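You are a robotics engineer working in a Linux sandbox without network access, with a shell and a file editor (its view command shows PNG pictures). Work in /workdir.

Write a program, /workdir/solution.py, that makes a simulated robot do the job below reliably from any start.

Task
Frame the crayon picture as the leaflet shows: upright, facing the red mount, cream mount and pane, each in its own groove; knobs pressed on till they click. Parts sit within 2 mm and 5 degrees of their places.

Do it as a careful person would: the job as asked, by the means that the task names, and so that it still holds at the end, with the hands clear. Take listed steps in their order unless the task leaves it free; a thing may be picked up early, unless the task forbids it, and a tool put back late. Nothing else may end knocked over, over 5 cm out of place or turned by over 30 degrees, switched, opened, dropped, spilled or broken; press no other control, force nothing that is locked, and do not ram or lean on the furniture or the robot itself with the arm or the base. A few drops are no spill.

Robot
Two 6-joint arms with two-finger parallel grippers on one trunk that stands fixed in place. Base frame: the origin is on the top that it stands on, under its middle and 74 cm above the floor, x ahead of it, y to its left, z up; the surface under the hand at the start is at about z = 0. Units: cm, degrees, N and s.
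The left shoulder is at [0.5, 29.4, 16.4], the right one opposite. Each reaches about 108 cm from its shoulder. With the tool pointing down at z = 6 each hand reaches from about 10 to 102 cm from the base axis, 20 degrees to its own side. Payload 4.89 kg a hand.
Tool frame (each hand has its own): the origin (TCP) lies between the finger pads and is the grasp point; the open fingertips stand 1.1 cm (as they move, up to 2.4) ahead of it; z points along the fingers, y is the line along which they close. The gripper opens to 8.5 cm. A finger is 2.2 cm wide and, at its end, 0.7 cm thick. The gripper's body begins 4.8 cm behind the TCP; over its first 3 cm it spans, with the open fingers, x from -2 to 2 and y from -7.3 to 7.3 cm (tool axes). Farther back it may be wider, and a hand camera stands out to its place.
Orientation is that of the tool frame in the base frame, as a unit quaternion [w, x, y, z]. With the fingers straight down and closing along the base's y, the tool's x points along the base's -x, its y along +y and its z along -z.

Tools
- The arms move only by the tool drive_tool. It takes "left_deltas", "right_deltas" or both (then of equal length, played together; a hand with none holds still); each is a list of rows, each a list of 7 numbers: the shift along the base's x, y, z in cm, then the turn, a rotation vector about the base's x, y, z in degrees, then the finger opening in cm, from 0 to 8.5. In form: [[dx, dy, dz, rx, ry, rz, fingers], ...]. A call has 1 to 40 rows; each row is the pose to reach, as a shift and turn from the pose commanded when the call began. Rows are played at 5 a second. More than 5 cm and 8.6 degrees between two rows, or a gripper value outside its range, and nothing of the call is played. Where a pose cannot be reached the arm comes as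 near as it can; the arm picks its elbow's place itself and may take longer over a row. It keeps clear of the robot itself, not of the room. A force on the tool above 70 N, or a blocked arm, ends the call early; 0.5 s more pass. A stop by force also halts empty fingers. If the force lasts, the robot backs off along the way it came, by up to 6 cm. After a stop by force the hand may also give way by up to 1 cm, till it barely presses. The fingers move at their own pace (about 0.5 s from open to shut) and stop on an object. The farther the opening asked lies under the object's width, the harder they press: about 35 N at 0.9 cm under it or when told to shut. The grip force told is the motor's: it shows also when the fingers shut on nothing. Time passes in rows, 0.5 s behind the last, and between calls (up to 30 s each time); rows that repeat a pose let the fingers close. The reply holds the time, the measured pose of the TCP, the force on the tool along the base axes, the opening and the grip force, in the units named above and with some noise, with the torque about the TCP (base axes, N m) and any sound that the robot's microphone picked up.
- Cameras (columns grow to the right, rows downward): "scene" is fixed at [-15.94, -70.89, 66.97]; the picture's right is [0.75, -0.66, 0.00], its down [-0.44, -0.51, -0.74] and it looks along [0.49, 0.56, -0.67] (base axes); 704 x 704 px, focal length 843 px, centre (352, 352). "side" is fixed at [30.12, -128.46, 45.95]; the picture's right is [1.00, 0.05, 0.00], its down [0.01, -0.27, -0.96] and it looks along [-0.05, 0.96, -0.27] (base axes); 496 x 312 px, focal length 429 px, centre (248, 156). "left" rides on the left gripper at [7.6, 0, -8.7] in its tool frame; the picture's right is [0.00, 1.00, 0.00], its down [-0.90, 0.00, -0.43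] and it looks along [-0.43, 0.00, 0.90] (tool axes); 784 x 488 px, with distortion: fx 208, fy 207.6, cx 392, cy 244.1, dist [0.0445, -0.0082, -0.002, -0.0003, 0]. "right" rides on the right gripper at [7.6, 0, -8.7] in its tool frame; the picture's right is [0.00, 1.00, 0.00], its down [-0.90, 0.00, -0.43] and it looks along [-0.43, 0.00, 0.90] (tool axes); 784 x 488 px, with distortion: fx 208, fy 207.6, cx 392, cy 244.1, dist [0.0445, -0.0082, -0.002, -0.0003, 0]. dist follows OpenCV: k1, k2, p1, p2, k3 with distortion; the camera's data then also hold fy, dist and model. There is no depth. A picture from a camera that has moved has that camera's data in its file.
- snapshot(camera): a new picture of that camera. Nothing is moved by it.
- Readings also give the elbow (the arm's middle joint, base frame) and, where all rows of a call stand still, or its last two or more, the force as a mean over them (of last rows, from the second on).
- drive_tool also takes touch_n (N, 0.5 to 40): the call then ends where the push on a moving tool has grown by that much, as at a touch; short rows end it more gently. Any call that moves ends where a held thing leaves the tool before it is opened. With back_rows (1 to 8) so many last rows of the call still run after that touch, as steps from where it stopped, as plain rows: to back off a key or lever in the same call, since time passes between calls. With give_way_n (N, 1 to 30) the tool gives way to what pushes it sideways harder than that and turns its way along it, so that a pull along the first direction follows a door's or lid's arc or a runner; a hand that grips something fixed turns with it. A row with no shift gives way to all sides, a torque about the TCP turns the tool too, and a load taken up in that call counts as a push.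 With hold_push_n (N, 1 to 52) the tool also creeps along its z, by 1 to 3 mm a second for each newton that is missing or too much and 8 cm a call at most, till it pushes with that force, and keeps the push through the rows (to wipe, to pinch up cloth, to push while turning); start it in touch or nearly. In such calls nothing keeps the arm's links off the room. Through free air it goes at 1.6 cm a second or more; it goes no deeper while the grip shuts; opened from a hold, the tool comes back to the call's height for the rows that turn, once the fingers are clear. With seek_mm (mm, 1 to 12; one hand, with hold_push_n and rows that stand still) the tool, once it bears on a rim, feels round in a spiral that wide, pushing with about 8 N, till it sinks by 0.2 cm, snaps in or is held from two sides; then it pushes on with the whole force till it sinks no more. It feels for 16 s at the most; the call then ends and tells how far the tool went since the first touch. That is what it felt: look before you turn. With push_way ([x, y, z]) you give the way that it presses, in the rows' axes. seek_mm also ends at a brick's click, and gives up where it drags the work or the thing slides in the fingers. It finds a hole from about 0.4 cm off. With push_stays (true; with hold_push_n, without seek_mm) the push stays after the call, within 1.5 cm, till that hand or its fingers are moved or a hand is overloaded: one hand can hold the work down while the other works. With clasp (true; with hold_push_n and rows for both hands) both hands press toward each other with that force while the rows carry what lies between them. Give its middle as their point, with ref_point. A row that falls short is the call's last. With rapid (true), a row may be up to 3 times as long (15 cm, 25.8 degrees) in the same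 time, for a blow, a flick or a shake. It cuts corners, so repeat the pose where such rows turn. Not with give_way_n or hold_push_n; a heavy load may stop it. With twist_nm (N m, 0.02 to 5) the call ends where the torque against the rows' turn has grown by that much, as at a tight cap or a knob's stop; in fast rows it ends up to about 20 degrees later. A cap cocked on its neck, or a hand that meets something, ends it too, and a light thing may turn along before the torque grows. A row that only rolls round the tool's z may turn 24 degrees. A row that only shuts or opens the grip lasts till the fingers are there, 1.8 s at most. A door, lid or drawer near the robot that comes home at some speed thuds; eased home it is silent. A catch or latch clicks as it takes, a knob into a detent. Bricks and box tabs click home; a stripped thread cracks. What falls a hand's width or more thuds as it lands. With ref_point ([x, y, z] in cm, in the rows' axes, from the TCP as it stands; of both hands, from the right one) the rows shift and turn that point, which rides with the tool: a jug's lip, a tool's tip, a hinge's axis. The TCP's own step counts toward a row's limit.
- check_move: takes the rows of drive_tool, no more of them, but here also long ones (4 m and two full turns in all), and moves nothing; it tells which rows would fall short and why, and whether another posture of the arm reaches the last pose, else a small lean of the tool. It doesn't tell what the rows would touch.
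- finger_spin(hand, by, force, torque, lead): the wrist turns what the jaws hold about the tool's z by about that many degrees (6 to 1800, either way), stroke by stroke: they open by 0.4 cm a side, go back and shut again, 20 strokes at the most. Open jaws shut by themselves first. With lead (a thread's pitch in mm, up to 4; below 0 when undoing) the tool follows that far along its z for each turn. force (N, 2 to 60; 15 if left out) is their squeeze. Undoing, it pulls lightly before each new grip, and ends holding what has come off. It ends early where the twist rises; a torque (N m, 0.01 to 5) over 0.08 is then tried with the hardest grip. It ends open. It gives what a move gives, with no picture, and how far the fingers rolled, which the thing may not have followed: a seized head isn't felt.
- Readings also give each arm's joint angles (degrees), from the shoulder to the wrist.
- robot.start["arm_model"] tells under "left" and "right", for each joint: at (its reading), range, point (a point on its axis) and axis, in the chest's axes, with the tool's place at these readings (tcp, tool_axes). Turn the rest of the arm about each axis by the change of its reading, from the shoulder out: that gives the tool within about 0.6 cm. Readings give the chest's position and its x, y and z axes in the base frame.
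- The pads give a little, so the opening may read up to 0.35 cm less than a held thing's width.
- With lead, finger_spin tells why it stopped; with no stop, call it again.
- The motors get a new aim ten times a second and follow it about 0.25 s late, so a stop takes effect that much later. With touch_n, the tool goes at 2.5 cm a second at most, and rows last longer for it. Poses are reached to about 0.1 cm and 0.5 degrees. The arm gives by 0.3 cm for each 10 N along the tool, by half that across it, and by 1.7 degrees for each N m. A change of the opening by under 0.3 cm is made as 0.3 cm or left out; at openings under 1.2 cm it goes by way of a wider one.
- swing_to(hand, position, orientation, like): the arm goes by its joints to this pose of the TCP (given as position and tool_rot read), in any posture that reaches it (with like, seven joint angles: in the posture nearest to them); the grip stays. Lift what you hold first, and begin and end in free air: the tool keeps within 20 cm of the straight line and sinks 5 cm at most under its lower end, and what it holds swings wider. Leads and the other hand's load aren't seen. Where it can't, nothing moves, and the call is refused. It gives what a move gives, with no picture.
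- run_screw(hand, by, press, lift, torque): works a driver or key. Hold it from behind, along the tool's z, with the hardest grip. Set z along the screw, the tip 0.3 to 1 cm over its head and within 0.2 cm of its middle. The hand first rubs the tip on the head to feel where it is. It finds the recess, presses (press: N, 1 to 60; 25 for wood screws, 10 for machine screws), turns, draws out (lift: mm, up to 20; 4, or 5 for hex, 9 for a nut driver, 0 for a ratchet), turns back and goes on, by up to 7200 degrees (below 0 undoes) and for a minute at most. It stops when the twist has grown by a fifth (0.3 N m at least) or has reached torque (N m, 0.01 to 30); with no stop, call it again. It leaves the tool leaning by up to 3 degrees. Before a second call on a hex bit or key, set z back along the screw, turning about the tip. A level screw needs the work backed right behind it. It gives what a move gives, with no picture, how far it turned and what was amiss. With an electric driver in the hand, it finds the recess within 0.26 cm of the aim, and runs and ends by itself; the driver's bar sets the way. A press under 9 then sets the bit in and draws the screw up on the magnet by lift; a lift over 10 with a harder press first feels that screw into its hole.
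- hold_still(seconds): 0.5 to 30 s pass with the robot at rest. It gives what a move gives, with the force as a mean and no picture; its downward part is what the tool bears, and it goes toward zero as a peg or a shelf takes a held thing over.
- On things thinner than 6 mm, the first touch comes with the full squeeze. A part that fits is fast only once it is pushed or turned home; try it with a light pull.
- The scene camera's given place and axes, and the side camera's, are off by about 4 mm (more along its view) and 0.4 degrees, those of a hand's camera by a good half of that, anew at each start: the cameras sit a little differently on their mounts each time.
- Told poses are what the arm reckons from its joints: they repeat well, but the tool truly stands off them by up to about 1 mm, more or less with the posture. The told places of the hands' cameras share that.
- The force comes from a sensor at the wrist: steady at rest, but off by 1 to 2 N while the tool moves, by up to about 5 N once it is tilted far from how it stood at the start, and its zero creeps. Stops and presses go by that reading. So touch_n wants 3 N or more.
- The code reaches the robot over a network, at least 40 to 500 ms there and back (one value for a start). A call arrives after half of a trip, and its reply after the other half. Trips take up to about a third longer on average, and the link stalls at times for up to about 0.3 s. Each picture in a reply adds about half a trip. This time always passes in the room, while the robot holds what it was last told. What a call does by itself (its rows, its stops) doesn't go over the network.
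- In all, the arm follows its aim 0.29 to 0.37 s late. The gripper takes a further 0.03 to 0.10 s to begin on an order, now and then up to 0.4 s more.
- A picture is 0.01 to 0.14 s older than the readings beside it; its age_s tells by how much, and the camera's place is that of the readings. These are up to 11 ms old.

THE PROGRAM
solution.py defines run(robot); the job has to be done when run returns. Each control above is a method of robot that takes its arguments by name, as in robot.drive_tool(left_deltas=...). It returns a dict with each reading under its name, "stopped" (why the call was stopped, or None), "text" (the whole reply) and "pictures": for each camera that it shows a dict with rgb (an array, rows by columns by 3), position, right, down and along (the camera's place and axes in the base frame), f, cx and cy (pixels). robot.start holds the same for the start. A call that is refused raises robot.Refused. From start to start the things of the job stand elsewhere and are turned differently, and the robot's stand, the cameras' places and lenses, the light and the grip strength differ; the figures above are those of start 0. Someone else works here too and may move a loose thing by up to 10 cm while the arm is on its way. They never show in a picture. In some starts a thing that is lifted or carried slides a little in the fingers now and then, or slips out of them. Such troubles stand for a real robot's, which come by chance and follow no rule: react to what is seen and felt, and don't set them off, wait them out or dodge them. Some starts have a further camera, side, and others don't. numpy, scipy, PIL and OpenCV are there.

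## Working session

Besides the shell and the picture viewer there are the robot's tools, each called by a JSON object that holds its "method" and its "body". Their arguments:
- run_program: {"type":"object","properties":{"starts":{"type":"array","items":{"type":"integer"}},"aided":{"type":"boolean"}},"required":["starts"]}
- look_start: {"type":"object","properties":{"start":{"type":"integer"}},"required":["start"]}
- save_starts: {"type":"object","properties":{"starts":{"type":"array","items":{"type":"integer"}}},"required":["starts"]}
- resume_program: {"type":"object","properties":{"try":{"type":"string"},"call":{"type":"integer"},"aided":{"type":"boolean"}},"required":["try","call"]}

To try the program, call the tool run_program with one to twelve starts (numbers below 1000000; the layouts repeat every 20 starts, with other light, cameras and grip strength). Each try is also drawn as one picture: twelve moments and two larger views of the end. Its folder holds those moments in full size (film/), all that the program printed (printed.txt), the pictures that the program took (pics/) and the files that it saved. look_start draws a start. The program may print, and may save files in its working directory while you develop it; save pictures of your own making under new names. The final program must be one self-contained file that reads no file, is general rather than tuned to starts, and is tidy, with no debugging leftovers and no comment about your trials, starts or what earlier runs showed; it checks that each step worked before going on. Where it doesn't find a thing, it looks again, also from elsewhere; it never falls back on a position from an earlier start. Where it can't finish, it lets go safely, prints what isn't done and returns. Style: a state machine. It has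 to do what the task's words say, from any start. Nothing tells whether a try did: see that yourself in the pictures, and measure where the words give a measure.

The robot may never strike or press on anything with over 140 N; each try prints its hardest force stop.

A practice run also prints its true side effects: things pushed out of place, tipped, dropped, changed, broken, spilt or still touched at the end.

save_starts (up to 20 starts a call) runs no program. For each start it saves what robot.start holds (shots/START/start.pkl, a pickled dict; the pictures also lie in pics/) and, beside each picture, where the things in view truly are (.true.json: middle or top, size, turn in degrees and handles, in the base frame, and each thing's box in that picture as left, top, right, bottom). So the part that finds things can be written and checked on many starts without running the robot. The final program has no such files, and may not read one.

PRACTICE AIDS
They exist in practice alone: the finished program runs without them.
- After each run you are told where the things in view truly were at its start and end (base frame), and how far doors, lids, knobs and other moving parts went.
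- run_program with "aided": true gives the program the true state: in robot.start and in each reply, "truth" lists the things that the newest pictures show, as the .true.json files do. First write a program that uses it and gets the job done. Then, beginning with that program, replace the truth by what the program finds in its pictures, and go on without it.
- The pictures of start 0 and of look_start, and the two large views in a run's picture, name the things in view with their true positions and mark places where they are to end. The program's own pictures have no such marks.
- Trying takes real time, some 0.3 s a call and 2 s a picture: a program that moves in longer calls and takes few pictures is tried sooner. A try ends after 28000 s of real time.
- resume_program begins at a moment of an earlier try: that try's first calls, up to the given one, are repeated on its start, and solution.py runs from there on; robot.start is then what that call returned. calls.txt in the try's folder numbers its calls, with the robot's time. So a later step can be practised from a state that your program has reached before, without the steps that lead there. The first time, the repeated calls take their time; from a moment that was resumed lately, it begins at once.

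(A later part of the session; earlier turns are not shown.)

```bash
cd /workdir && cat src/f_rig.py
```

```text
# --------------------------------------------------------------------------
# Moving and looking
# --------------------------------------------------------------------------

ROOM_MARGIN, LOAD_MARGIN, OWN_MARGIN, ARM_MARGIN = 1.2, 0.5, 4.3, 4.0
FARTHEST_X = 68.0
DOWN = turn(y=180)
PARKING = ((46, 33, 40), (52, 38, 42), (54, 46, 44), (44, 52, 42), (40, 28, 46), (30, 62, 42), (40, 34, 56))


def split_pose(pose):
    """A tool pose as x, y, z, the two parts of its swing from straight down, and its yaw."""
    axis = np.cross(-UP, pose[:3, 2])
    swing = axis[:2] / max(np.linalg.norm(axis), 1e-9) * np.degrees(np.arccos(np.clip(-pose[2, 2], -1, 1)))
    return np.r_[pose[:3, 3], swing, yaw_of(turn(*-swing) @ pose @ inverse(DOWN))]


def join_pose(values):
    return rigid(values[:3]) @ turn(*values[3:5]) @ turn(z=values[5]) @ DOWN


def strides(waypoints, shift_step, turn_step):
    """Tool poses along a chain of split poses, easing in and out of each leg."""
    poses = []
    for start, end in zip(waypoints, waypoints[1:]):
        size = max(np.linalg.norm((end - start)[:3]) / shift_step,
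                   (np.linalg.norm((end - start)[3:5]) + abs(end[5] - start[5])) / turn_step)
        if size > 1e-3:
            speeds = np.r_[0.5, np.ones(int(size)), 0.5]
            poses += [join_pose(start + (end - start) * t) for t in np.cumsum(speeds) / speeds.sum()]
    return poses


def shortest_chain(nodes, passable):
    """The shortest chain of split poses from the first to the second with only passable legs, or None."""
    legs = nodes[:, None] - nodes[None]
    efforts, passed = np.linalg.norm(legs[..., :3], axis=-1) + np.linalg.norm(legs[..., 3:], axis=-1) / 6 + 3, set()
    for _ in range(150):
        previous, chain = csgraph.dijkstra(efforts, indices=0, return_predecessors=True)[1], [1]
        while chain[0] > 0:
            chain.insert(0, previous[chain[0]])
        if chain[0] < 0:
            break
        for leg in zip(chain, chain[1:]):
            if leg not in passed and not passable(nodes[list(leg)]):
                efforts[leg] = np.inf
                break
            passed.add(leg)
        else:
            return nodes[chain]
    return None


def parkings(hand):
    return [hand_pose((x, SIDE[hand] * y, z), 0) for x, y, z in PARKING]


def with_sag(load, pads):
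    """A load's spheres with a margin, and again as far down as it may slide between the pads."""
    sag = np.clip((load[:, 2] + load[:, 3]).max() - pads[:, 2].min(), 0, 3)
    return np.vstack([load + (0, 0, -depth, LOAD_MARGIN) for depth in (0, sag)])


class Rig:
    """The robot with its latest readings, and what is known of the things around it."""

    def __init__(self, robot):
        self.robot, self.reading, self.things, self.clicks = robot, robot.start, [], 0
        self.mounts = {hand: Unknown(CAMERA_MOUNT) for hand in HANDS}
        self.grips = {hand: min(self.opening(hand), 8.5) for hand in HANDS}
        self.shoulders = {hand: np.add(robot.start["arm_model"][hand]["point"][0], robot.start["chest position"])
                          for hand in HANDS}

    # Readings

    def tool(self, hand):
        w, x, y, z = self.reading[hand + "_tool_rot"]
        return rigid(self.reading[hand + "_position"], Rotation.from_quat([x, y, z, w]).as_matrix())

    def tools(self):
        return {hand: self.tool(hand) for hand in HANDS}

    def opening(self, hand):
        return self.reading[hand + "_grip_width"]

    def load(self, hand):
        return next((thing for thing in self.things if thing.parent == hand), None)

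    def look(self, hand):
        picture = self.robot.snapshot(camera=hand)["pictures"][hand]
        axes = Rotation.from_matrix(np.c_[picture["right"], picture["down"], picture["along"]]).as_matrix()
        tools = self.tools()
        tools[hand][:3, :3] = axes @ CAMERA_MOUNT[:3, :3].T
        return View(picture, hand, tools, {h: self.opening(h) for h in HANDS}, self.mounts[hand])

    # Plain moves

    def rows(self, hand, poses, start):
        return [[float(v) for v in (*(pose[:3, 3] - start[:3, 3]), *rotvec(pose[:3, :3] @ start[:3, :3].T),
                                    self.grips[hand])] for pose in poses]

    def drive(self, hand, poses, grip=None, **options):
        """Play the poses; returns why the robot stopped early, or None."""
        if grip is not None:
            self.grips[hand] = grip
        poses, start = list(poses) + [poses[-1]], self.tool(hand)
        while poses:
            turned = [np.linalg.norm(gap(start, pose)[3:]) > 160 for pose in poses[:40]]
            count = turned.index(True) if any(turned) else len(turned)
            self.reading = self.robot.drive_tool(**{hand + "_deltas": self.rows(hand, poses[:count], start)}, **options)
            self.clicks += bool(re.search(r"heard:.*(snap|click)", self.reading["text"]))
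            if self.reading["stopped"]:
                return self.reading["stopped"]
            poses, start = poses[count:], poses[count - 1]
        return None

    def straight(self, hand, goal, step=1.5, **options):
        """Go in a straight line, step cm a row."""
        start, end = split_pose(self.tool(hand)), split_pose(goal)
        end[5] = start[5] + wrap(end[5] - start[5])
        return self.drive(hand, strides([start, end], step, 4) or [goal], **options)

    def settle(self, hand, goal, point=(0, 0, 0)):
        """Take out the little by which a move misses its goal, at a point given in the tool frame."""
        for roll_limit in (0.3, 0.3) + (0.5,) * 5:
            tool = self.tool(hand)
            miss = carry(goal, point) - carry(tool, point)
            if np.any(np.abs(gap(tool, goal)[3:]) > (0.5, 0.5, roll_limit)):
                self.straight(hand, goal)
            elif np.abs(miss * (1, 1, 0.4)).max() > 0.05:
                self.drive(hand, [shift(*0.7 * miss) @ tool])
            else:
                break

    def lower(self, hand, depth, step, force):
        """Go straight down, step cm a row; True if a touch of that force ended the move."""
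        count = int(np.ceil(max(depth, 0.01) / step))
        poses = [shift(z=-depth * (row + 1) / count) @ self.tool(hand) for row in range(count)]
        return self.drive(hand, poses, touch_n=force) is not None

    def lift(self, hand, height, step=1.0, **options):
        return self.straight(hand, shift(z=height) @ self.tool(hand), step, **options)

    def back_off(self, hand, distance, **options):
        return self.straight(hand, self.tool(hand) @ shift(z=-distance), 1.0, **options)

    def resting_force(self, hand):
        self.reading = self.robot.hold_still(seconds=0.6)
        return np.array(self.reading[hand + "_ft_force"])

    def set_grip(self, hand, opening):
        self.drive(hand, [self.tool(hand)] * 3, opening)

    # Moves that keep clear of things

    def posture(self, hand, tool=None, opening=None):
        return Posture(self.shoulders[hand], self.tool(hand) if tool is None else tool,
                       self.opening(hand) if opening is None else opening)

    def others(self, hand, tool=None):
        """Spheres over the other arm and what it holds, as it stands or with its tool at a pose."""
        other, load = OTHER[hand], self.load(OTHER[hand])
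        tool = self.tool(other) if tool is None else tool
        posture = self.posture(other, tool)
        held = [place_spheres(tool @ load.pose, load.shape.spheres())] if load else []
        return np.vstack([posture.spheres, posture.pads] + held)

    def room(self, spheres, but=None):
        """How far the spheres are from the table and from all things that no hand holds."""
        gaps = [box_gap(spheres, thing.world(), thing.shape.bulk) for thing in self.things
                if thing is not but and thing.parent not in HANDS]
        return min(gaps + [(spheres[:, 2] - spheres[:, 3]).min()])

    def clearance(self, hand, tool, opening, others=None, load=None, working_on=None, margin=ROOM_MARGIN):
        """The room to spare (cm) with the tool at a pose; load is spheres in the tool frame.

        The hand may touch the thing that it is working on, and its pads are then left out.
        """
        posture = self.posture(hand, tool, opening)
        if not posture.reached:
            return -99.0
        links = np.vstack([posture.root[4:], posture.middle]) + (0, 0, 0, margin)
        end = (posture.end if working_on else np.vstack([posture.end, posture.pads])) + (0, 0, 0, margin)
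        body = np.vstack([posture.spheres, posture.pads])
        spare = [posture.own_gap() - OWN_MARGIN, FARTHEST_X - (body[:, 0] + body[:, 3]).max()]
        if load is not None:
            load = place_spheres(tool, load)
            spare.append(sphere_gap(load, posture.root) - 2.0)
            body = np.vstack([body, load])
            end = end if working_on else np.vstack([end, with_sag(load, posture.pads)])
        spare.append(sphere_gap(body, TRUNK))
        if others is not None:
            spare.append(sphere_gap(body, others) - ARM_MARGIN)
        if working_on and working_on.parent not in HANDS:
            spare.append(box_gap(links, working_on.world(), working_on.shape.bulk))
        return min(spare + [self.room(np.vstack([links, end]), working_on)])

    def route(self, hand, goal, opening=None, other_tool=None):
        """A chain of split poses that leads the hand clear of everything to goal, or None."""
        opening = max(self.opening(hand), opening or 0)
        others, thing = self.others(hand, other_tool), self.load(hand)
        load = place_spheres(thing.pose, thing.shape.spheres()) if thing else None
        start, end = split_pose(self.tool(hand)), split_pose(goal)
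        first, last = self.posture(hand), self.posture(hand, goal)
        sweep = SIDE[hand] * (last.heading - first.heading) - (last.roll - first.roll)
        end[5] = start[5] + sweep + wrap(end[5] - start[5] - sweep)

        def spare(pose):
            return self.clearance(hand, pose, opening, others, load)

        ends = [(pose, max(spare(pose), -5.0)) for pose in (self.tool(hand), goal)]
        if ends[1][1] < -0.6:
            return None

        def free(pose):
            """Straight above a tight end, the way may be as tight as there."""
            aside = [np.linalg.norm((pose - at)[:2, 3]) + np.linalg.norm(gap(at, pose)[3:]) / 8 for at, _ in ends]
            return spare(pose) >= min(0.0, *(room + 0.5 * away for (_, room), away in zip(ends, aside))) - 0.1

        def passable(leg):
            poses = strides(leg, 1.5, 6)
            return all(free(pose) for first in (2, 0, 4, 1, 3) for pose in poses[first::5])

        chance, nodes = np.random.default_rng(1), [start, end]
        risen = [np.r_[at[:2], max(start[2], end[2]) + rise, at[3:]]
                 for at in (start, end) for rise in (0, 2, 5, 8, 13, 19, 26)]
        loose = chance.normal(np.linspace(start, end, 70) + (0, 0, 7, 0, 0, 0), (10, 10, 7, 6, 6, 15))
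        for more in ([], risen, loose):
            nodes += [node for node in more if free(join_pose(node))]
            if (chain := shortest_chain(np.array(nodes), passable)) is not None:
                return chain
        return None

    def travel(self, hand, goal, grip=None):
        """Go to a pose through free air; False if there is no clear way."""
        chain = self.route(hand, goal, grip)
        if chain is None:
            return False
        pace = (2.5, 6.0) if self.load(hand) else (4.0, 8.0)
        stopped = self.drive(hand, strides(chain, *pace) or [goal], grip)
        off = gap(self.tool(hand), goal)
        if stopped or np.linalg.norm(off[:3]) > 0.6 or np.linalg.norm(off[3:]) > 2:
            raise Trouble(f"the {hand} arm did not arrive ({stopped or 'it fell short'})")
        return True

    def travel_to_any(self, hand, goals, grip=None):
        return any(self.travel(hand, goal, grip) for goal in goals)

    def reach(self, hand, goals, grip=None):
        """Go to the first pose with a clear way, if need be after the other hand has made room; returns its index."""
        for index, goal in enumerate(goals):
            if self.travel(hand, goal, grip):
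                return index
            for aside in parkings(OTHER[hand]):
                if self.route(hand, goal, grip, aside) is not None and self.travel(OTHER[hand], aside):
                    if self.travel(hand, goal, grip):
                        return index
        raise Trouble(f"the {hand} arm has no clear way")

    def park(self, hand, keep_off=()):
        """Take a hand out of the way, and off the other arm's postures that are to come."""
        if self.step_aside(hand, keep_off):
            return
        if self.load(OTHER[hand]) or not (self.step_aside(OTHER[hand]) and self.step_aside(hand, keep_off)):
            raise Trouble(f"the {hand} arm has no clear way aside")

    def step_aside(self, hand, keep_off=()):
        others = np.vstack([self.others(hand)] + [posture.spheres for posture in keep_off])
        poses = [pose for pose in parkings(hand) if self.clearance(hand, pose, 8.5) > 0]
        poses.sort(key=lambda pose: -min(sphere_gap(self.posture(hand, pose).spheres, others), 9))
        return self.travel_to_any(hand, poses)

    def vantages(self, hand, points, facings, distance, keep_off=None):
        """Clear poses, best first, whose camera sees all the points from about one of the facings."""
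        chance, count, centre = np.random.default_rng(2), 12000, np.mean(points, axis=0)
        facings = np.array(facings, float) / np.linalg.norm(facings, axis=1, keepdims=True)
        wanted = facings[chance.integers(len(facings), size=count)]
        ways = wanted + chance.normal(0, 1, (count, 3)) * chance.uniform(0.05, 0.5, (count, 1))
        ways /= np.linalg.norm(ways, axis=1, keepdims=True)
        ranges = distance * chance.uniform(0.9, 1.5, count)
        swings = chance.normal(0, 1, (count, 3)) * (1, 1, 0) * chance.uniform(0, 30, (count, 1))
        yaws = chance.uniform(-180, 180, (count, 1)) * UP
        axes = (Rotation.from_rotvec(swings, degrees=True) * Rotation.from_rotvec(yaws, degrees=True)).as_matrix()
        axes = axes @ DOWN[:3, :3]
        eyes = centre + ways * ranges[:, None]
        seen = (np.array(points)[None] - eyes[:, None]) @ (axes @ CAMERA_MOUNT[:3, :3])
        across, down = (seen[..., i] / np.maximum(seen[..., 2], 1e-6) for i in (0, 1))
        fits = np.all((np.abs(across) < 1.2) & (down > -0.95) & (down < 0.08), axis=1)
        cost = (np.degrees(np.arccos(np.clip(np.sum(ways * wanted, 1), -1, 1))) + 40 * ranges / distance
                + 0.3 * np.linalg.norm(swings, axis=1) + 10 * np.abs(across).max(1))
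        others = self.others(hand) if keep_off is None else keep_off
        order = np.flatnonzero(fits)[np.argsort(cost[fits])]
        poses = (rigid(eyes[index] - axes[index] @ CAMERA_MOUNT[:3, 3], axes[index]) for index in order[:1500])
        return itertools.islice((pose for pose in poses if abs(self.posture(hand, pose).roll) < 150
                                 and self.clearance(hand, pose, self.opening(hand), others) > 1.5), 8)
```

```bash
cd /workdir && cat src/g_scout.py
```

```text
# --------------------------------------------------------------------------
# Keeping track of the things
# --------------------------------------------------------------------------

LEVEL = np.array([1, 1, 0, 0, 0, 0.0])
TURNED = np.array([0, 0, 0, 0, 0, 1.0])
POSTURE_ERROR = np.array([0.08, 0.08, 0.08, 0.1, 0.1, 0.1])
FREE_SIGMA, FREE_STRIDE = np.array([0.4, 0.4, 0.4, 4, 4, 4]), np.array([1, 1, 1, 6, 6, 6.0])
PADS, SLIDES = shift(z=1.4), np.array([1, 0, 1, 0, 1, 0])
HELD_SIGMA, ASKEW = np.array([0.25, 0.03, 0.2, 0.4, 1.2, 0.4]), np.array([0, 0.03, 0, 3, 0, 3])
SEAT_SIGMA = np.array([0.1, 0.08, 0.08, 0.4, 0.3, 0.7])
OVERVIEWS = (((42, 32, 38, 0), (38, 8, 38, 0)), ((36, 24, 42, 0), (46, 14, 36, -40)),
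             ((48, 34, 44, 25), (32, 4, 42, 0)))


class Lost(Trouble):
    """A thing is not where it was last seen."""

    def __init__(self, thing):
        super().__init__(f"the {thing.name} is not where it was")
        self.thing = thing


def face_points(heights, half=6.0):
    return grid(np.linspace(-half, half, 9), 0, heights)


def sky(picture, views):
    """How much sky the picture has where it should; a face that is not seen counts as neither way."""
    views = [view for view in views if inverse(view.seen(picture))[1, 3] > 4]
    share = colour_share("sky", picture, face_points((9.5, 10.2, 10.9)), views, [])
    return 0.2 if share is None else share


def flips(part):
    """The part's pose, and the three that fill the same box the other ways round."""
    return [part.pose @ about(part.shape.centre, turn(*axis)) for axis in np.vstack([np.zeros(3), 180 * np.eye(3)])]


def rolls(post):
    """A post's pose rolled by quarter turns, with a face level if it lies, and either end first."""
    pose = post.pose @ post.shape.centre
    level = np.degrees(np.arctan2(pose[2, 1], pose[2, 0])) if abs(pose[2, 2]) < 0.9 else 0
    return [pose @ turn(z=level + roll) @ turn(x=end) @ inverse(post.shape.centre)
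            for roll in range(0, 360, 90) for end in (0, 180)]


def between_pads(part):
    """The nearest pose in the tool frame in which a held part lies square between the pads."""
    across = part.pose[:3, np.abs(part.pose[1, :3]).argmax()]
    square = Rotation.align_vectors([(0, 1, 0)], [across * np.sign(across[1])])[0].as_matrix()
    pose = about(PADS, rigid(rotation=square)) @ part.pose
    return shift(y=-(pose @ part.shape.centre)[1, 3]) @ pose


def telling(part, sigma):
    """Six amounts without the turns, if the part is too round to show them."""
    return np.array(sigma, float) * (1, 1, 1, *[part.name != "knob"] * 3)


def alike(first, second):
    return first.name == second.name or first.name in SHEETS and second.name in SHEETS


def pinched(shape, pose, opening):
    """Whether a shape with that pose in the tool frame lies against both pads."""
    tip = fingertip(opening)
    pads = [grid((-1, 0, 1), side * opening / 2, tip - np.arange(0.2, 3.5, 0.5)) for side in (-1, 1)]
    return all(box_gap(np.c_[pad, np.full(len(pad), 0.25)], pose, shape.bulk) < 0 for pad in pads)


class Scout:
    """Looks for the things with the hands' cameras."""

    def __init__(self, rig):
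        self.rig, self.rounds, self.slots = rig, 0, []

    def overview(self):
        """Pictures of the whole table, from other places each time."""
        rig, views = self.rig, []
        for hand in HANDS:
            if not rig.things:
                rig.lift(hand, max(38 - rig.tool(hand)[2, 3], 0), 4)
            rig.park(hand)
        for hand in HANDS:
            for x, y, z, yaw in OVERVIEWS[self.rounds % len(OVERVIEWS)]:
                rig.travel(hand, hand_pose((x, SIDE[hand] * y, z), SIDE[hand] * yaw))
                views.append(rig.look(hand))
                views[-1].offset.expect(POSTURE_ERROR)
            rig.park(hand)
        self.rounds += 1
        return views

    def look_at(self, hand, points, facings, distance):
        """A list with a picture of the points from about one of the facings, if the hand can get there."""
        if not self.rig.travel_to_any(hand, self.rig.vantages(hand, points, facings, distance)):
            return []
        view = self.rig.look(hand)
        view.offset.expect(POSTURE_ERROR)
        return [view]

    def fit(self, thing, views, sigma, spread=None):
        """Fit a thing where it was or, if clearly better, within spread; returns a score from 0 to 1."""
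        things, starts, fits = self.rig.things, [thing.pose], []
        if spread is not None:
            search(thing, views, things, spread)
            starts.append(thing.pose)
        for start, bonus in zip(starts, (0.04, 0)):
            thing.pose = start
            thing.expect(sigma)
            fits.append((refine([thing], views, things)[0] + bonus, thing.pose, start))
        _, thing.pose, thing.guess = max(fits, key=lambda fit: fit[0])
        return refine([thing], views, things, (0.8,))[0] * min(2 * looks_right(thing, views, things), 1)

    def fit_best(self, thing, starts, views, sigma, spread=None):
        """Fit a thing from each of several starts, of which the first is the likeliest; returns the best score."""
        fits = []
        for index, thing.pose in enumerate(starts):
            fits.append((self.fit(thing, views, sigma, spread) + 0.03 * (index == 0), thing.pose))
        score, thing.pose = max(fits, key=lambda fit: fit[0])
        thing.expect(sigma)
        return score

    def best_along(self, thing, poses, views, count):
        """Of a row of poses, those at which the thing's edges are best shown."""
        rates = np.array([support(thing, views, self.rig.things) for thing.pose in poses])
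        peaks = np.flatnonzero(rates == ndimage.maximum_filter1d(rates, 7))
        return [poses[index] for index in peaks[np.argsort(-rates[peaks])][:count]]

    def track(self, thing, views, sigma, spread, least=0.4):
        """Bring a thing's pose up to date."""
        before = thing.pose
        if self.fit(thing, views, sigma, spread) < least:
            thing.pose = before
            raise Lost(thing)

    def track_seated(self, part, views):
        """Fit a part where it was put in or, if clearly better, higher up."""
        seat, part.pivot = part.pose, part.shape.centre
        seated = self.fit(part, views, telling(part, SEAT_SIGMA)) + 0.12, part.pose
        rises = np.arange(2.2 if part.name in SHEETS else 0.3, 6, 0.15)  # any lower, a sheet looks like its neighbours
        starts = self.best_along(part, [shift(z=rise) @ seat for rise in rises], views, 2)
        raised = self.fit_best(part, starts, views, telling(part, 2 * SEAT_SIGMA)), part.pose
        score, part.pose = max(seated, raised, key=lambda fit: fit[0])
        if score < 0.5:
            part.pose = seat
            raise Lost(part)

    def glance(self, hand):
        """Check that the foot and the boards stand where they did, as far as a camera shows them."""
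        view, things = self.rig.look(hand), self.rig.things
        for thing in things:
            if thing.name in ("foot", "board") and Trace(view, thing, things, 6).weight.sum() > 30:
                before = thing.pose
                score, thing.pose = self.fit(thing, [view], LEVEL + TURNED, LEVEL + 2 * TURNED), before
                if score < 0.45:
                    raise Lost(thing)

    def sightings(self, name, top, yaws, count, rest=np.eye(4)):
        """Things of one shape anywhere on the table, as pairs of a score and the thing, best first."""
        found = [Thing(name, pose) for pose in top.candidates(SHAPES[name], rest, yaws, count)]
        scores = [self.fit(thing, top.views, LEVEL + 3 * TURNED, LEVEL + 4 * TURNED) for thing in found]
        return sorted(((s, t) for s, t in zip(scores, found) if s > 0.42), key=lambda pair: -pair[0])

    def survey(self):
        """Find the foot, the leaflet and the two boards with what they bear."""
        self.rig.things = []
        top = TopView(self.overview())
        found = {name: self.sightings(name, top, np.arange(*span, 3), count) for name, span, count in
                 (("foot", (0, 180), 3), ("leaflet", (-45, 46), 2), ("board", (0, 180), 6))}
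        for name, sightings in found.items():
            if not sightings:
                raise Trouble(f"no {name} is to be seen")
        boards = [(score, Thing("board", board.pose @ turn(z=yaw))) for score, board in found["board"] for yaw in (0, 180)]

        def cradled(board):
            return [Thing(name, pose, board) for name, pose in CRADLES]

        def slotted(board):
            return [Thing("pane", pose, board) for pose in SLOTS]

        def parts_score(score, board):
            return score * np.mean([looks_right(part, top.views, []) for part in cradled(board)])

        def sheets_score(score, board):
            for sheet in (sheets := slotted(board)):
                sheet.expect((0.2, 0.1, 0, 3, 0, 0))
            return score * np.mean(refine(sheets, top.views, []))

        parts_board = max(boards, key=lambda pair: parts_score(*pair))[1]
        boards = [pair for pair in boards if np.linalg.norm(gap(pair[1].pose, parts_board.pose)[:3]) > 22]
        if not boards:
            raise Trouble("only one board is to be seen")
        sheet_board = max(boards, key=lambda pair: sheets_score(*pair))[1]
        self.rig.things = [found["foot"][0][1], found["leaflet"][0][1], parts_board, sheet_board,
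                           *cradled(parts_board), *slotted(sheet_board)]
        self.slots = [Thing("slot", pose, sheet_board) for pose in SLOTS]

    def calibrate(self, hand, foot):
        """Find how a camera sits on its hand, from pictures of the foot at several turns and heights."""
        rig, views = self.rig, []
        rig.park(OTHER[hand], [rig.posture(hand, hand_pose(foot.pose[:3, 3] + (0, 0, 20), 0))])
        for yaw, height in ((80, 22), (0, 12), (-90, 24), (-160, 14)):
            goals = [hand_pose((*foot.pose[:2, 3], height + rise), SIDE[hand] * yaw) @ shift(x=-4)
                     for rise in (0, 4, 8, 13)]
            if rig.travel_to_any(hand, goals):
                views.append(rig.look(hand))
        if len(views) < 3:
            raise Trouble("the foot cannot be looked at from enough sides")
        for view in views:
            view.offset.expect(POSTURE_ERROR / 2)
        mount = rig.mounts[hand]
        mount.pose = CAMERA_MOUNT
        mount.expect((0.3, 0.3, 0.3, 0.4, 0.4, 0.4))
        fitted = [thing for thing in rig.things if thing.name in ("foot", "board")]
        for thing in fitted:
            thing.expect((0.5, 0.5, 0.03, 0, 0, 1))
        refine(fitted, views, rig.things, (4, 3, 2, 1.2, 0.8))
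        mount.expect(np.zeros(6))
        if min(support(foot, [view], rig.things) for view in views) < 0.4:
            raise Lost(foot)

    def name_sheets(self, sheets):
        """Tell the four sheets apart by their looks, and give each the picture's facing."""
        rig, board, views = self.rig, sheets[0].parent, []
        hand = "left" if board.pose[1, 3] > 0 else "right"
        corners = carry(board.pose, grid((-8.5, 8.5), (-10.5, 8.1), 12))
        for side in (1, -1):
            views += self.look_at(hand, corners, [board.pose[:3, :3] @ (0, side, 1.1)], 24)
        if not views:
            raise Trouble("the sheets cannot be looked at")
        self.track(board, views, 0.5 * LEVEL + TURNED, LEVEL + 2 * TURNED)
        for sheet in sheets:
            self.track(sheet, views, (0.2, 0.1, 0.04, 2, 0, 0.5), (0.3, 0.2, 0, 5, 0, 0), least=0.25)

        def share(colour, sheet, points):
            return colour_share(colour, sheet, points, views, []) or 0.0

        def drawing(sheet, yaw):
            return sky(Thing("picture", sheet.world() @ turn(z=yaw)), views)

        def framed(sheet):
            window = Thing("cream mount", sheet.pose, board)
            window.shape = Shape(window.shape.lines)
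            return support(window, views, [])

        scores = [(1 - share("wood", s, face_points((3, 4.5, 6))) + max(drawing(s, 0), drawing(s, 180)) - framed(s),
                   3 * share("red", s, face_points(11.4)), 2 * framed(s), 0) for s in sheets]
        names = max(itertools.permutations(range(4)), key=lambda order: sum(s[i] for s, i in zip(scores, order)))
        picture = sheets[names.index(0)]
        facing = 0 if drawing(picture, 0) > drawing(picture, 180) else 180
        for sheet, index in zip(sheets, names):
            sheet.name, sheet.shape, sheet.pose = SHEETS[index], SHAPES[SHEETS[index]], sheet.pose @ turn(z=facing)

    def relocate(self, views):
        """Find the foot, the boards and the leaflet again, wherever they have been moved."""
        top = TopView(views)
        for thing in self.rig.things:
            if thing.name in ("foot", "board", "leaflet"):
                before, yaws = thing.pose, yaw_of(thing.pose) + np.arange(-60, 61, 3)
                starts = [pose for pose in top.candidates(thing.shape, np.eye(4), yaws, 6) if within(before, pose, 18, 90)]
                if self.fit_best(thing, [before] + starts, views, LEVEL + 3 * TURNED, LEVEL + 4 * TURNED) < 0.35:
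                    thing.pose = before
                    raise Lost(thing)

    def look_around(self, points, distance, count):
        """Slanting pictures of some points from several sides."""
        centre = np.mean(points, axis=0)
        hand = "left" if centre[1] > 0 else "right"
        views, bearings = [], np.radians(50 * self.rounds + np.arange(count) * 360 / count)
        for bearing in bearings:
            views += self.look_at(hand, points, [(np.cos(bearing), np.sin(bearing), 1.2)], distance)
        return views

    def close_views(self, part):
        corners = part.shape.corners
        return self.look_around(carry(part.pose, corners), 11 + 0.6 * np.ptp(corners, axis=0).max(), 3)

    def found_seated(self, part, seat, views):
        """Whether pictures from afar, and then close ones, show a part at its seat."""
        before = part.world()
        part.pose, part.parent, part.pivot = seat, None, part.shape.centre
        if self.fit(part, views, SEAT_SIGMA) > 0.55 and self.fit(part, self.close_views(part), SEAT_SIGMA) > 0.66:
            return True
        part.pose = before
        return False

    def find(self, part, views, likely):
        """Find a part however it lies; likely lists poses where it may well be."""
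        shape, known = part.shape, [thing for thing in self.rig.things if thing is not part] + self.slots
        near = carry(part.world() @ shape.centre, (0, 0, 0)) * (1, 1, 0)
        views = views + self.look_around(near + grid((-7, 7), (-7, 7), 4), 27, 3)
        poses = np.concatenate([likely, resting_poses(shape, near, 150000)])
        guesses = hunt(shape, [Evidence(view, known) for view in views], poses, shape.centre, FREE_STRIDE, 5)
        before = part.world()
        part.parent, part.pivot = None, shape.centre
        fits = [(self.fit_best(part, [guess], views, FREE_SIGMA), part.pose) for guess in guesses + likely]
        twins = [thing.world() @ thing.shape.centre for thing in known if alike(thing, part)]

        def possible(pose):
            apart = all(np.linalg.norm((pose @ shape.centre - twin)[:3, 3]) > 0.45 for twin in twins)
            return apart and carry(pose, shape.corners)[:, 2].min() > -1.2

        closer = [(0.5, before)]
        for _, part.pose in sorted((fit for fit in fits if possible(fit[1])), key=lambda fit: -fit[0])[:2]:
            closer.append((self.look_closely(part, known) * possible(part.pose), part.pose))
            if closer[-1][0] > 0.62:
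                break
        part.pose = max(closer, key=lambda fit: fit[0])[1]
        if part.pose is before:
            raise Lost(part)

    def look_closely(self, part, known):
        """Fit a part in all six ways to close pictures, and tell which way round it is; returns the score."""
        shape, views = part.shape, self.close_views(part)
        if len(views) < 2:
            return 0.0
        if part.name == "knob":
            centre = rigid(carry(part.pose @ shape.centre, (0, 0, 0)))
            turns = [turn(), turn(x=180)] + [turn(z=yaw) @ turn(x=90) for yaw in range(0, 360, 30)]
            return self.fit_best(part, [centre @ way @ inverse(shape.centre) for way in turns], views,
                                 (0.3, 0.3, 0.3, 8, 8, 0), (0.5, 0.5, 0.5, 0, 0, 0))
        steps = np.random.default_rng(5).normal(0, 1, (6000, 6)) * FREE_STRIDE
        guesses = hunt(shape, [Evidence(view, known) for view in views], part.pose @ about(shape.centre, nudges(steps)),
                       shape.centre, FREE_STRIDE / 2, 3)
        self.fit_best(part, [part.pose] + guesses, views, FREE_SIGMA, FREE_STRIDE * 0.6)
        if part.name == "post":
            self.fit_best(part, [part.pose] + rolls(part), views, FREE_SIGMA, (1.3, 1.3, 2, 0, 0, 0))
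            return self.fit_best(part, flips(part), views, FREE_SIGMA, (0.3, 0.3, 3, 0, 0, 0))
        if part.name == "picture":
            part.pose = max(flips(part), key=lambda pose: sky(Thing("picture", pose), views))
        else:
            part.pose = max(flips(part), key=lambda pose: pose[2, 2])
        return self.fit(part, views, FREE_SIGMA)

    def track_held(self, part, views, wide=False):
        """Bring a held part's pose up to date: it may have slid or turned between the pads."""
        things, tool, opening = self.rig.things, views[0].tools[part.parent], views[0].openings[part.parent]
        before = part.pose = part.pose if part.name in SHEETS and not wide else between_pads(part)
        part.pivot = inverse(before) @ PADS
        sigma = telling(part, HELD_SIGMA)
        if part.name == "post" and opening < 1.2:
            sigma[[1, 5]] = 0.3, 4

        def held(poses):
            return [pose for pose in poses if pinched(part.shape, pose, opening)]

        def fit(starts):
            score = self.fit_best(part, starts, views, sigma, 2 * sigma * SLIDES)
            if part.name in SHEETS:
                score = self.fit(part, views, np.maximum(sigma, ASKEW / 2), ASKEW)
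            return score * len(held([part.pose]))

        slides = [shift(*tool[2, :3] * (-depth, 0, -depth)) @ before for depth in np.arange(0, 6, 0.12)]
        score = fit(self.best_along(part, held(slides) or [before], views, 2))
        if score < 0.55 and part.name != "knob" or wide:
            spread = (2, 0, 2, 0, 25, 0) if wide else (1, 0, 1.5, 0, 8, 0)
            guesses = tool @ before @ about(part.pivot, nudges(np.random.default_rng(6).normal(0, spread, (6000, 6))))
            evidence = [Evidence(view, [thing for thing in things if thing is not part]) for view in views]
            guesses = inverse(tool) @ hunt(part.shape, evidence, guesses, part.pivot, FREE_STRIDE * SLIDES / 2, 3)
            score = fit([part.pose] + held(guesses))
        if score < 0.42:
            part.pose = before
            raise Lost(part)
```

```bash
cd /workdir && cat src/h_plan.py
```

```text
# --------------------------------------------------------------------------
# The frame, and how to take each part to it
# --------------------------------------------------------------------------

@dataclass
class Handling:
    """How one kind of part is put in. Heights count from the part's seat."""
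    hover: float    # height at which it is measured and aimed
    entry: float    # height at which it enters its opening
    caught: float   # height below which it is safely in its opening
    slack: float    # height from which it may be left to sink in
    push: float     # force that takes it in
    slant: float    # how far the fingers may be from upright
    spins: tuple    # turns of the part that come to the same
    aside: float = 0.0  # how far beside its seat it is measured, so as not to hide it


POST = Handling(5.2, SOCKET_DEPTH, 0.8, 0.2, 12, 62, (0,))
SHEET = Handling(17.0, POST_TOP - SOCKET_DEPTH - 0.05, 7.0, 6.0, 4, 50, (0, 180))
RAIL = Handling(5.2, PEG_TOP - POST_TOP, 2.1, 0.8, 12, 45, (0, 180), 4.0)
KNOB = Handling(3.8, PEG_TOP - POST_TOP - RAIL_TOP, 0.8, 0.4, 10, 22, tuple(range(0, 360, 30)))
HANDLING = {"post": POST, "rail": RAIL, "knob": KNOB, **dict.fromkeys(SHEETS, SHEET)}

RELEASE_OPENING, SCOOP_OPENING, SLIDE_OPENING = 1.6, 3.0, 4.0
DETOUR_COST = 120


class Frame:
    """The foot with the parts that are in place, and where the next one belongs."""

    def __init__(self, foot):
        self.foot, self.parts = foot, []

    def wanted(self):
        return ORDER[len(self.parts)] if len(self.parts) < len(ORDER) else None

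    def picture_spin(self):
        """The turn of the picture on the foot; before it is in, the one that faces the robot."""
        if len(self.parts) > 2:
            return 0 if self.parts[2].pose[1, 1] > 0 else 180
        return 0 if self.foot.pose[0, 1] < 0 else 180

    def seat(self, spin, index=None):
        """The pose on the foot of the next part, or of the one with that place in the order."""
        index = len(self.parts) if index is None else index
        name = ORDER[index]
        if name == "post":
            return turn(z=180 * index) @ shift(-SOCKET_X, 0, FOOT_TOP - SOCKET_DEPTH)
        first, second = (post.pose for post in self.parts[:2])
        if name == "knob":
            return flat(*carry((first, second)[index % 2], (PEG_X, 0, POST_TOP + RAIL_TOP)), spin)
        front = np.cos(np.radians(spin if name == "picture" else self.picture_spin()))
        x, y = (PEG_X, 0) if name == "rail" else (0.4, front * GROOVES[SHEETS.index(name)])
        start, end = carry(first, (x, y, POST_TOP)), carry(second, (x, -y, POST_TOP))
        middle, yaw = (start + end) / 2, np.degrees(np.arctan2(*(end - start)[1::-1]))
        return flat(*middle[:2], middle[2] if name == "rail" else GROOVE_END, yaw + spin)

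    def misfit(self, part, index=None):
        """The six-vector from the nearest of its seats to a part."""
        offs = [gap(self.foot.pose @ self.seat(spin, index) @ part.shape.centre, part.world() @ part.shape.centre)
                for spin in HANDLING[part.name].spins]
        return min(offs, key=np.linalg.norm) * (1, 1, 1, 1, 1, part.name != "knob")

    def fits(self, part, index=None):
        off = self.misfit(part, index)
        return np.linalg.norm(off[:3]) < 0.25 and np.linalg.norm(off[3:]) < 5


@dataclass
class Grasp:
    pose: np.ndarray    # the tool in the part's axes
    width: float        # of the part between the pads
    cost: float


@dataclass
class Pick:
    hand: str
    part: Thing
    grasp: Grasp
    opening: float
    direct: bool        # whether the grasp also serves at the seat


def slant(tool):
    return 180 - tilt_of(tool)


def both_ways(*amounts):
    return sorted({sign * amount for amount in amounts for sign in (1, -1)}, key=abs)


def sheet_edges():
    """Places along a sheet's edges: their frames, with z outward, the sheet's length behind them and a cost."""
    for quarter, cost in ((0, 0), (90, 20), (180, 10), (270, 20)):
        length, half = (SHEET_TOP, SHEET_HALF) if quarter % 180 == 0 else (2 * SHEET_HALF, SHEET_TOP / 2)
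        for along in both_ways(0, 0.35 * half, 0.7 * half):
            yield shift(z=SHEET_TOP / 2) @ turn(y=quarter) @ shift(along, 0, length / 2), length, cost + 9 * abs(along)


def grasps(name):
    """The ways to hold a part. A side is a frame with z toward the hand and y along the closing line."""
    shape, centre, yaws = SHAPES[name], SHAPES[name].centre, (0, 180)
    if name == "post":
        sides = [(shift(z=z) @ turn(z=yaw), width, cost + 4 * (11.6 - z))
                 for yaw, width, cost in ((0, 3.6, 0), (90, 2.0, 12)) for z in (11.6, 9, 6.5, 4, 2)]
        depths, leans = (1.0, 0.0), both_ways(*range(0, 61, 10), 75, 90, 110)
    elif name == "rail":
        sides = [(centre @ shift(x) @ turn(x=roll) @ shift(z=rise), width, 4 * abs(x)) for x in both_ways(0, 3, 6)
                 for roll, rise, width in ((0, 0, 3.6), (90, 1.1, RAIL_TOP), (-90, 1.1, RAIL_TOP))]
        depths, leans = (1.3, 0.5, 0.1), both_ways(0, 10, 20, 35)
    elif name == "knob":
        sides, yaws = [(centre, 2.2, 0)], range(0, 360, 30)
        depths, leans = (0.72, 0.4, 0.15), both_ways(0, 10, 20, 30, *range(45, 181, 15))
    else:
        sides = [(edge @ shift(z=-1), 0.2, cost) for edge, _, cost in sheet_edges()]
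        depths, leans = (2.2, 0.8), both_ways(0, 10, 20, 28, 35, 42)
    found = [Grasp(side @ hand_pose((0, 0, 0), yaw, lean) @ shift(z=depth - fingertip(width)), width,
                   cost + 15 * (depths[0] - depth) + 0.5 * abs(lean) + 4 * (lean < 0))
             for (side, width, cost), yaw, depth, lean in itertools.product(sides, yaws, depths, leans)]
    return [grasp for grasp in found if box_gap(PALM, inverse(grasp.pose), shape.bulk) > 0.3]


@dataclass
class Scoop:
    """A finger under the edge of a lying sheet, which it raises about the opposite edge."""
    hand: str
    edge: np.ndarray    # on the sheet's lower edge, x into the sheet and z out of its upper face
    length: float
    roll: float
    dip: float          # of the fingers into the sheet's plane
    reach: float        # of the finger under the sheet

    def hinged(self, angle):
        return self.edge @ about(shift(self.length), turn(y=angle))

    def tool(self, angle, dip, reach, play=0.0):
        finger = shift(reach - fingertip(SCOOP_OPENING), 0, SCOOP_OPENING / 2 - play) @ turn(y=90) @ turn(z=self.roll)
        return self.hinged(angle) @ turn(y=dip) @ finger

    def entry(self, back=0.0):
        return self.tool(0, self.dip, self.reach - back, 0.2)

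    def arc(self, steps):
        """The angles of the sheet and the tool's poses till the sheet stands steep, in line with the fingers."""
        last = max(70 + np.degrees(np.arcsin(self.edge[2, 0])), self.dip)
        return [(angle, self.tool(angle, self.dip * (1 - angle / last), self.reach))
                for angle in np.linspace(0, last, steps + 1)[1:]]


def far_cost(hand, pose):
    return 1.5 * np.clip(-SIDE[hand] * pose[1, 3], 0, 30)


class Planner:
    """Chooses moves that keep the hands clear of everything they are not meant to touch."""

    def __init__(self, rig, frame):
        self.rig, self.frame, self.tried = rig, frame, []
        self.roots = {OTHER[hand]: rig.posture(hand, parkings(hand)[0]).root[:8] for hand in HANDS}

    def spare(self, hand, tools, opening, part, margin=ROOM_MARGIN, load=None):
        """The least room at some tool poses, capped, and below 0 if one of them will not do."""
        rig, least = self.rig, 1.5
        for tool in tools:
            if rig.room(place_spheres(tool, pad_spheres(opening)), part) < 0.04:
                return -1.0
            least = min(least, rig.clearance(hand, tool, opening, self.roots[hand], load, part, margin))
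            if least < 0 or abs(rig.posture(hand, tool).roll) > 165:
                return -1.0
        return least

    def strain(self, hand, tool, room):
        return 6 * (1.5 - room) + abs(self.rig.posture(hand, tool).roll) / 60

    def release_height(self, tool, width, part):
        """How near its seat the hand can take a part and still open, or None if not near enough."""
        opening = width + RELEASE_OPENING
        spheres = np.vstack([pad_spheres(width), pad_spheres(opening), hand_spheres(opening) + (0, 0, 0, ROOM_MARGIN)])
        heights = np.arange(0, HANDLING[part.name].slack + 0.01, 0.2)

        def clear(height):
            return self.rig.room(place_spheres(shift(z=height) @ tool, spheres), part) > 0.05

        return next(filter(clear, heights)) if clear(heights[-1]) else None

    def fitting(self, hand, part, grasp):
        """The cost and spin of the best way to put a part in with a grasp, or None."""
        handling, frame, options = HANDLING[part.name], self.frame, []
        for spin in handling.spins if slant(grasp.pose) < handling.slant else ():
            tool = frame.foot.pose @ frame.seat(spin) @ grasp.pose
            height = self.release_height(tool, grasp.width, part)
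            if height is not None:
                room = self.spare(hand, [shift(z=h) @ tool for h in (height, handling.hover)],
                                  grasp.width + RELEASE_OPENING, part)
                if room >= 0:
                    unusual = part.name in SHEETS and spin != frame.picture_spin()
                    options.append((self.strain(hand, tool, room) + 2 * height + 12 * unusual, spin))
        return min(options, default=None)

    def staleness(self, tool):
        """A cost for a pose like those from which the part has been tried in vain."""
        return 40 * sum(within(pose, tool, 2.0, 25) for pose in self.tried)

    def liftable(self, hand, tool, grasp, part, margin):
        load = place_spheres(inverse(grasp.pose), part.shape.spheres())
        return self.spare(hand, [shift(z=rise) @ tool for rise in (3, 7)], grasp.width, part, margin, load) >= 0

    def shuts_freely(self, tool, width, opening, part):
        """Whether the fingers have play beside the part, and meet nothing else as they shut."""
        pads = np.vstack([pad_spheres(between) for between in np.arange(opening + 0.7, width, -1.0)])
        return self.rig.room(place_spheres(tool, np.vstack([pads, pad_spheres(width)])), part) > 0.04

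    def pick(self, parts, margin):
        """The best way to take one of the parts as it stands or lies, or None."""
        options, best, least = [], None, np.inf
        for part, grasp in itertools.product(parts, grasps(parts[0].name)):
            tool = part.world() @ grasp.pose
            if slant(tool) < 58 + 3 * tool[2, 3]:
                cost = grasp.cost + 0.5 * slant(tool) + 30 * abs(tool[2, 1])
                options += [(cost + far_cost(hand, tool), hand, part, grasp, tool) for hand in HANDS]
        for cost, hand, part, grasp, tool in sorted(options, key=lambda option: option[0]):
            if cost > least:
                break
            for play, cramp in ((2.4, 0), (1.1, 10), (0.6, 30)):
                opening = grasp.width + play
                room = self.spare(hand, [tool @ shift(z=-back) for back in (0, 1.5, 3, 6)], opening, part, margin)
                if room >= 0 and self.shuts_freely(tool, grasp.width, opening, part):
                    if not self.liftable(hand, tool, grasp, part, margin):
                        break
                    fitting = self.fitting(hand, part, grasp)
                    cost += cramp + self.strain(hand, tool, room) + self.staleness(tool)
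                    cost += fitting[0] if fitting else DETOUR_COST + 0.7 * slant(grasp.pose)
                    if cost < least:
                        best, least = Pick(hand, part, grasp, opening, bool(fitting)), cost
                    break
        return best

    def sweeps_clear(self, part, poses):
        """Whether a part can go through the poses, and into nothing deeper than at the first of them."""
        bulk = part.shape.bulk[0]
        for other in [(thing.world(), extent) for thing in self.rig.things if thing is not part
                      for extent in thing.shape.bulk]:
            allowed = max(overlap((poses[0], bulk), other), 0) + 0.12
            if any(overlap((pose, bulk), other) > allowed for pose in poses[:0:-1]):
                return False
        return True

    def scoop(self, part, pose):
        """The best way to get a finger under a sheet that lies at a pose, or None."""
        options = []
        for (place, length, cost), pitch in itertools.product(sheet_edges(), (40, 48, 58)):
            place = pose @ place
            inward, up = -place[:3, 2], place[:3, 1] * np.sign(place[2, 1])
            edge = rigid(place[:3, 3] - 0.1 * up, np.c_[inward, np.cross(up, inward), up])
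            dip = max(pitch + np.degrees(np.arcsin(inward[2])), 0)
            for reach in (1.6, 1.2, 0.9) if dip < 60 and inward[2] > -0.8 and abs(edge[2, 1]) < 0.4 else ():
                probe = Scoop("left", edge, length, 90, dip, reach)
                if self.rig.room(place_spheres(probe.entry(), pad_spheres(SCOOP_OPENING)), part) > 0.15:
                    options += [(cost + dip - 25 * reach + far_cost(hand, edge), Scoop(hand, edge, length, roll, dip, reach))
                                for hand in HANDS for roll in (90, -90)]
                    break
        for _, scoop in sorted(options, key=lambda option: option[0]):
            angles, tools = zip(*scoop.arc(5))
            tools = [scoop.entry(back) for back in (0, 2, 4)] + list(tools)
            raised = [scoop.hinged(angle) @ inverse(scoop.edge) @ pose for angle in (0,) + angles]
            if self.spare(scoop.hand, tools, SCOOP_OPENING, part, 0.2) >= 0 and self.sweeps_clear(part, raised):
                return scoop
        return None

    def slide(self, part):
        """The hand, its pose on a flat sheet and the shortest shift that lets a finger under, or None."""
        pose, centre = part.world(), part.world() @ part.shape.centre

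        def borne(point, inset):
            sphere = np.array([[*point[:2], centre[2, 3] - 0.5, 0]])
            return all(self.rig.room(sphere + (x, y, 0, 0), part) < 0 for x, y, _ in grid(*[(-inset, inset)] * 2, 0))

        if abs(pose[2, 1]) < 0.995 or not borne(centre[:3, 3], 0):
            return None
        bars = [pose @ place @ shift(z=-0.6) for place, _, _ in list(sheet_edges())[::5]]
        presses = [hand_pose(bar[:3, 3] + (0, 0, 0.1 + fingertip(SLIDE_OPENING)), yaw_of(bar) + yaw)
                   for bar in bars for yaw in (90, -90)]
        for distance, bearing in itertools.product(np.arange(1.5, 20, 1.5), range(0, 360, 15)):
            way = carry(turn(z=yaw_of(presses[0]) + bearing), (distance, 0, 0))
            moves = [shift(*way * share) for share in np.linspace(0, 1, int(distance / 2) + 2)]
            if not (borne(centre[:3, 3] + way, 1.5) and self.sweeps_clear(part, [move @ pose for move in moves])
                    and self.scoop(part, moves[-1] @ pose) and self.scoop(part, shift(*-0.7 * way / distance) @ moves[-1] @ pose)):
                continue
            for press, hand in sorted(itertools.product(presses, HANDS), key=lambda pair: far_cost(pair[1], pair[0])):
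                tips = [carry(move @ press, (0, y, 0)) for move in (moves[0], moves[-1]) for y in both_ways(2.4)]
                if all(borne(tip, 0.3) for tip in tips) and self.spare(
                        hand, [move @ press for move in moves] + [shift(z=6) @ press], SLIDE_OPENING, part) >= 0:
                    return hand, press, way
        return None

    def meetings(self, hand, part):
        """Poses in the air at which the other hand can take a sheet, each with a grasp that serves at the seat."""
        rig, taker, chance, options = self.rig, OTHER[hand], np.random.default_rng(7), []
        fit = [grasp for grasp in grasps(part.name) if grasp.cost < 26 and self.fitting(taker, part, grasp)]
        for axes in Rotation.random(6000 if fit else 0, chance).as_matrix():
            pose = rigid(chance.uniform((28, -18, 24), (52, 18, 42)), axes) @ inverse(part.shape.centre)
            grasp = fit[chance.integers(len(fit))]
            slants = slant(pose @ inverse(part.pose)), slant(pose @ grasp.pose)
            if max(slants) < 100:
                options.append((sum(slants) + 3 * grasp.cost, pose @ inverse(part.pose), pose @ grasp.pose, grasp))
        load = place_spheres(part.pose, part.shape.spheres())
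        for _, giving, taking, grasp in sorted(options, key=lambda option: option[0]):
            givers = [rig.posture(hand, giving @ shift(z=-back), 2.6) for back in (0, 5)]
            others = np.vstack([np.vstack([giver.spheres, giver.pads]) for giver in givers])
            if (all(giver.reached and abs(giver.roll) < 160 for giver in givers)
                    and abs(rig.posture(taker, taking).roll) < 160
                    and all(rig.clearance(taker, taking @ shift(z=-back), 2.6, others) > 0.3 for back in (0, 9))
                    and all(rig.clearance(hand, giving @ shift(z=-back), 2.6, load=load) > 0.5 for back in (0, 5))):
                yield giving, grasp

    def restings(self, hand, part, width):
        """Tool poses that set a held part on a free piece of the table: a sheet flat, the rest upright."""
        tool = hand_pose((0, 0, 0), 0)
        top = tool @ part.pose @ turn(x=90 * (part.name in SHEETS))
        axis = np.cross(top[:3, 2], UP)
        axis = axis / np.linalg.norm(axis) if np.linalg.norm(axis) > 0.01 else tool[:3, 1]
        tilt, spheres = tilt_of(top), place_spheres(part.pose, part.shape.spheres())
        places = grid(np.arange(14, 56, 3), np.arange(-51, 52, 3), 4.6)
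        places = [place for place in places if self.rig.room(np.array([[*place, 4.5]])) > 0]
        places.sort(key=lambda place: np.linalg.norm(place[:2] - (36, 16 * SIDE[hand])))
        for left in (0, 90) if part.name == "post" else range(0, 181, 15):
            for place, yaw in itertools.product(places[:60] if abs(tilt - left) < 58 else (), range(0, 360, 45)):
                pose = turn(z=yaw) @ turn(*axis * (tilt - left)) @ tool
                corners = carry(pose @ part.pose, part.shape.corners)
                pose = shift(*(place - corners.mean(0))[:2], -corners[:, 2].min()) @ pose
                around = place_spheres(pose, spheres) * (1, 1, 0, 0) + (0, 0, 4.6, 4.5)
                if self.rig.room(around) > 0 and self.spare(hand, [pose, pose @ shift(z=-4)], width + 1.0, part, 0.5) >= 0:
                    yield pose
```

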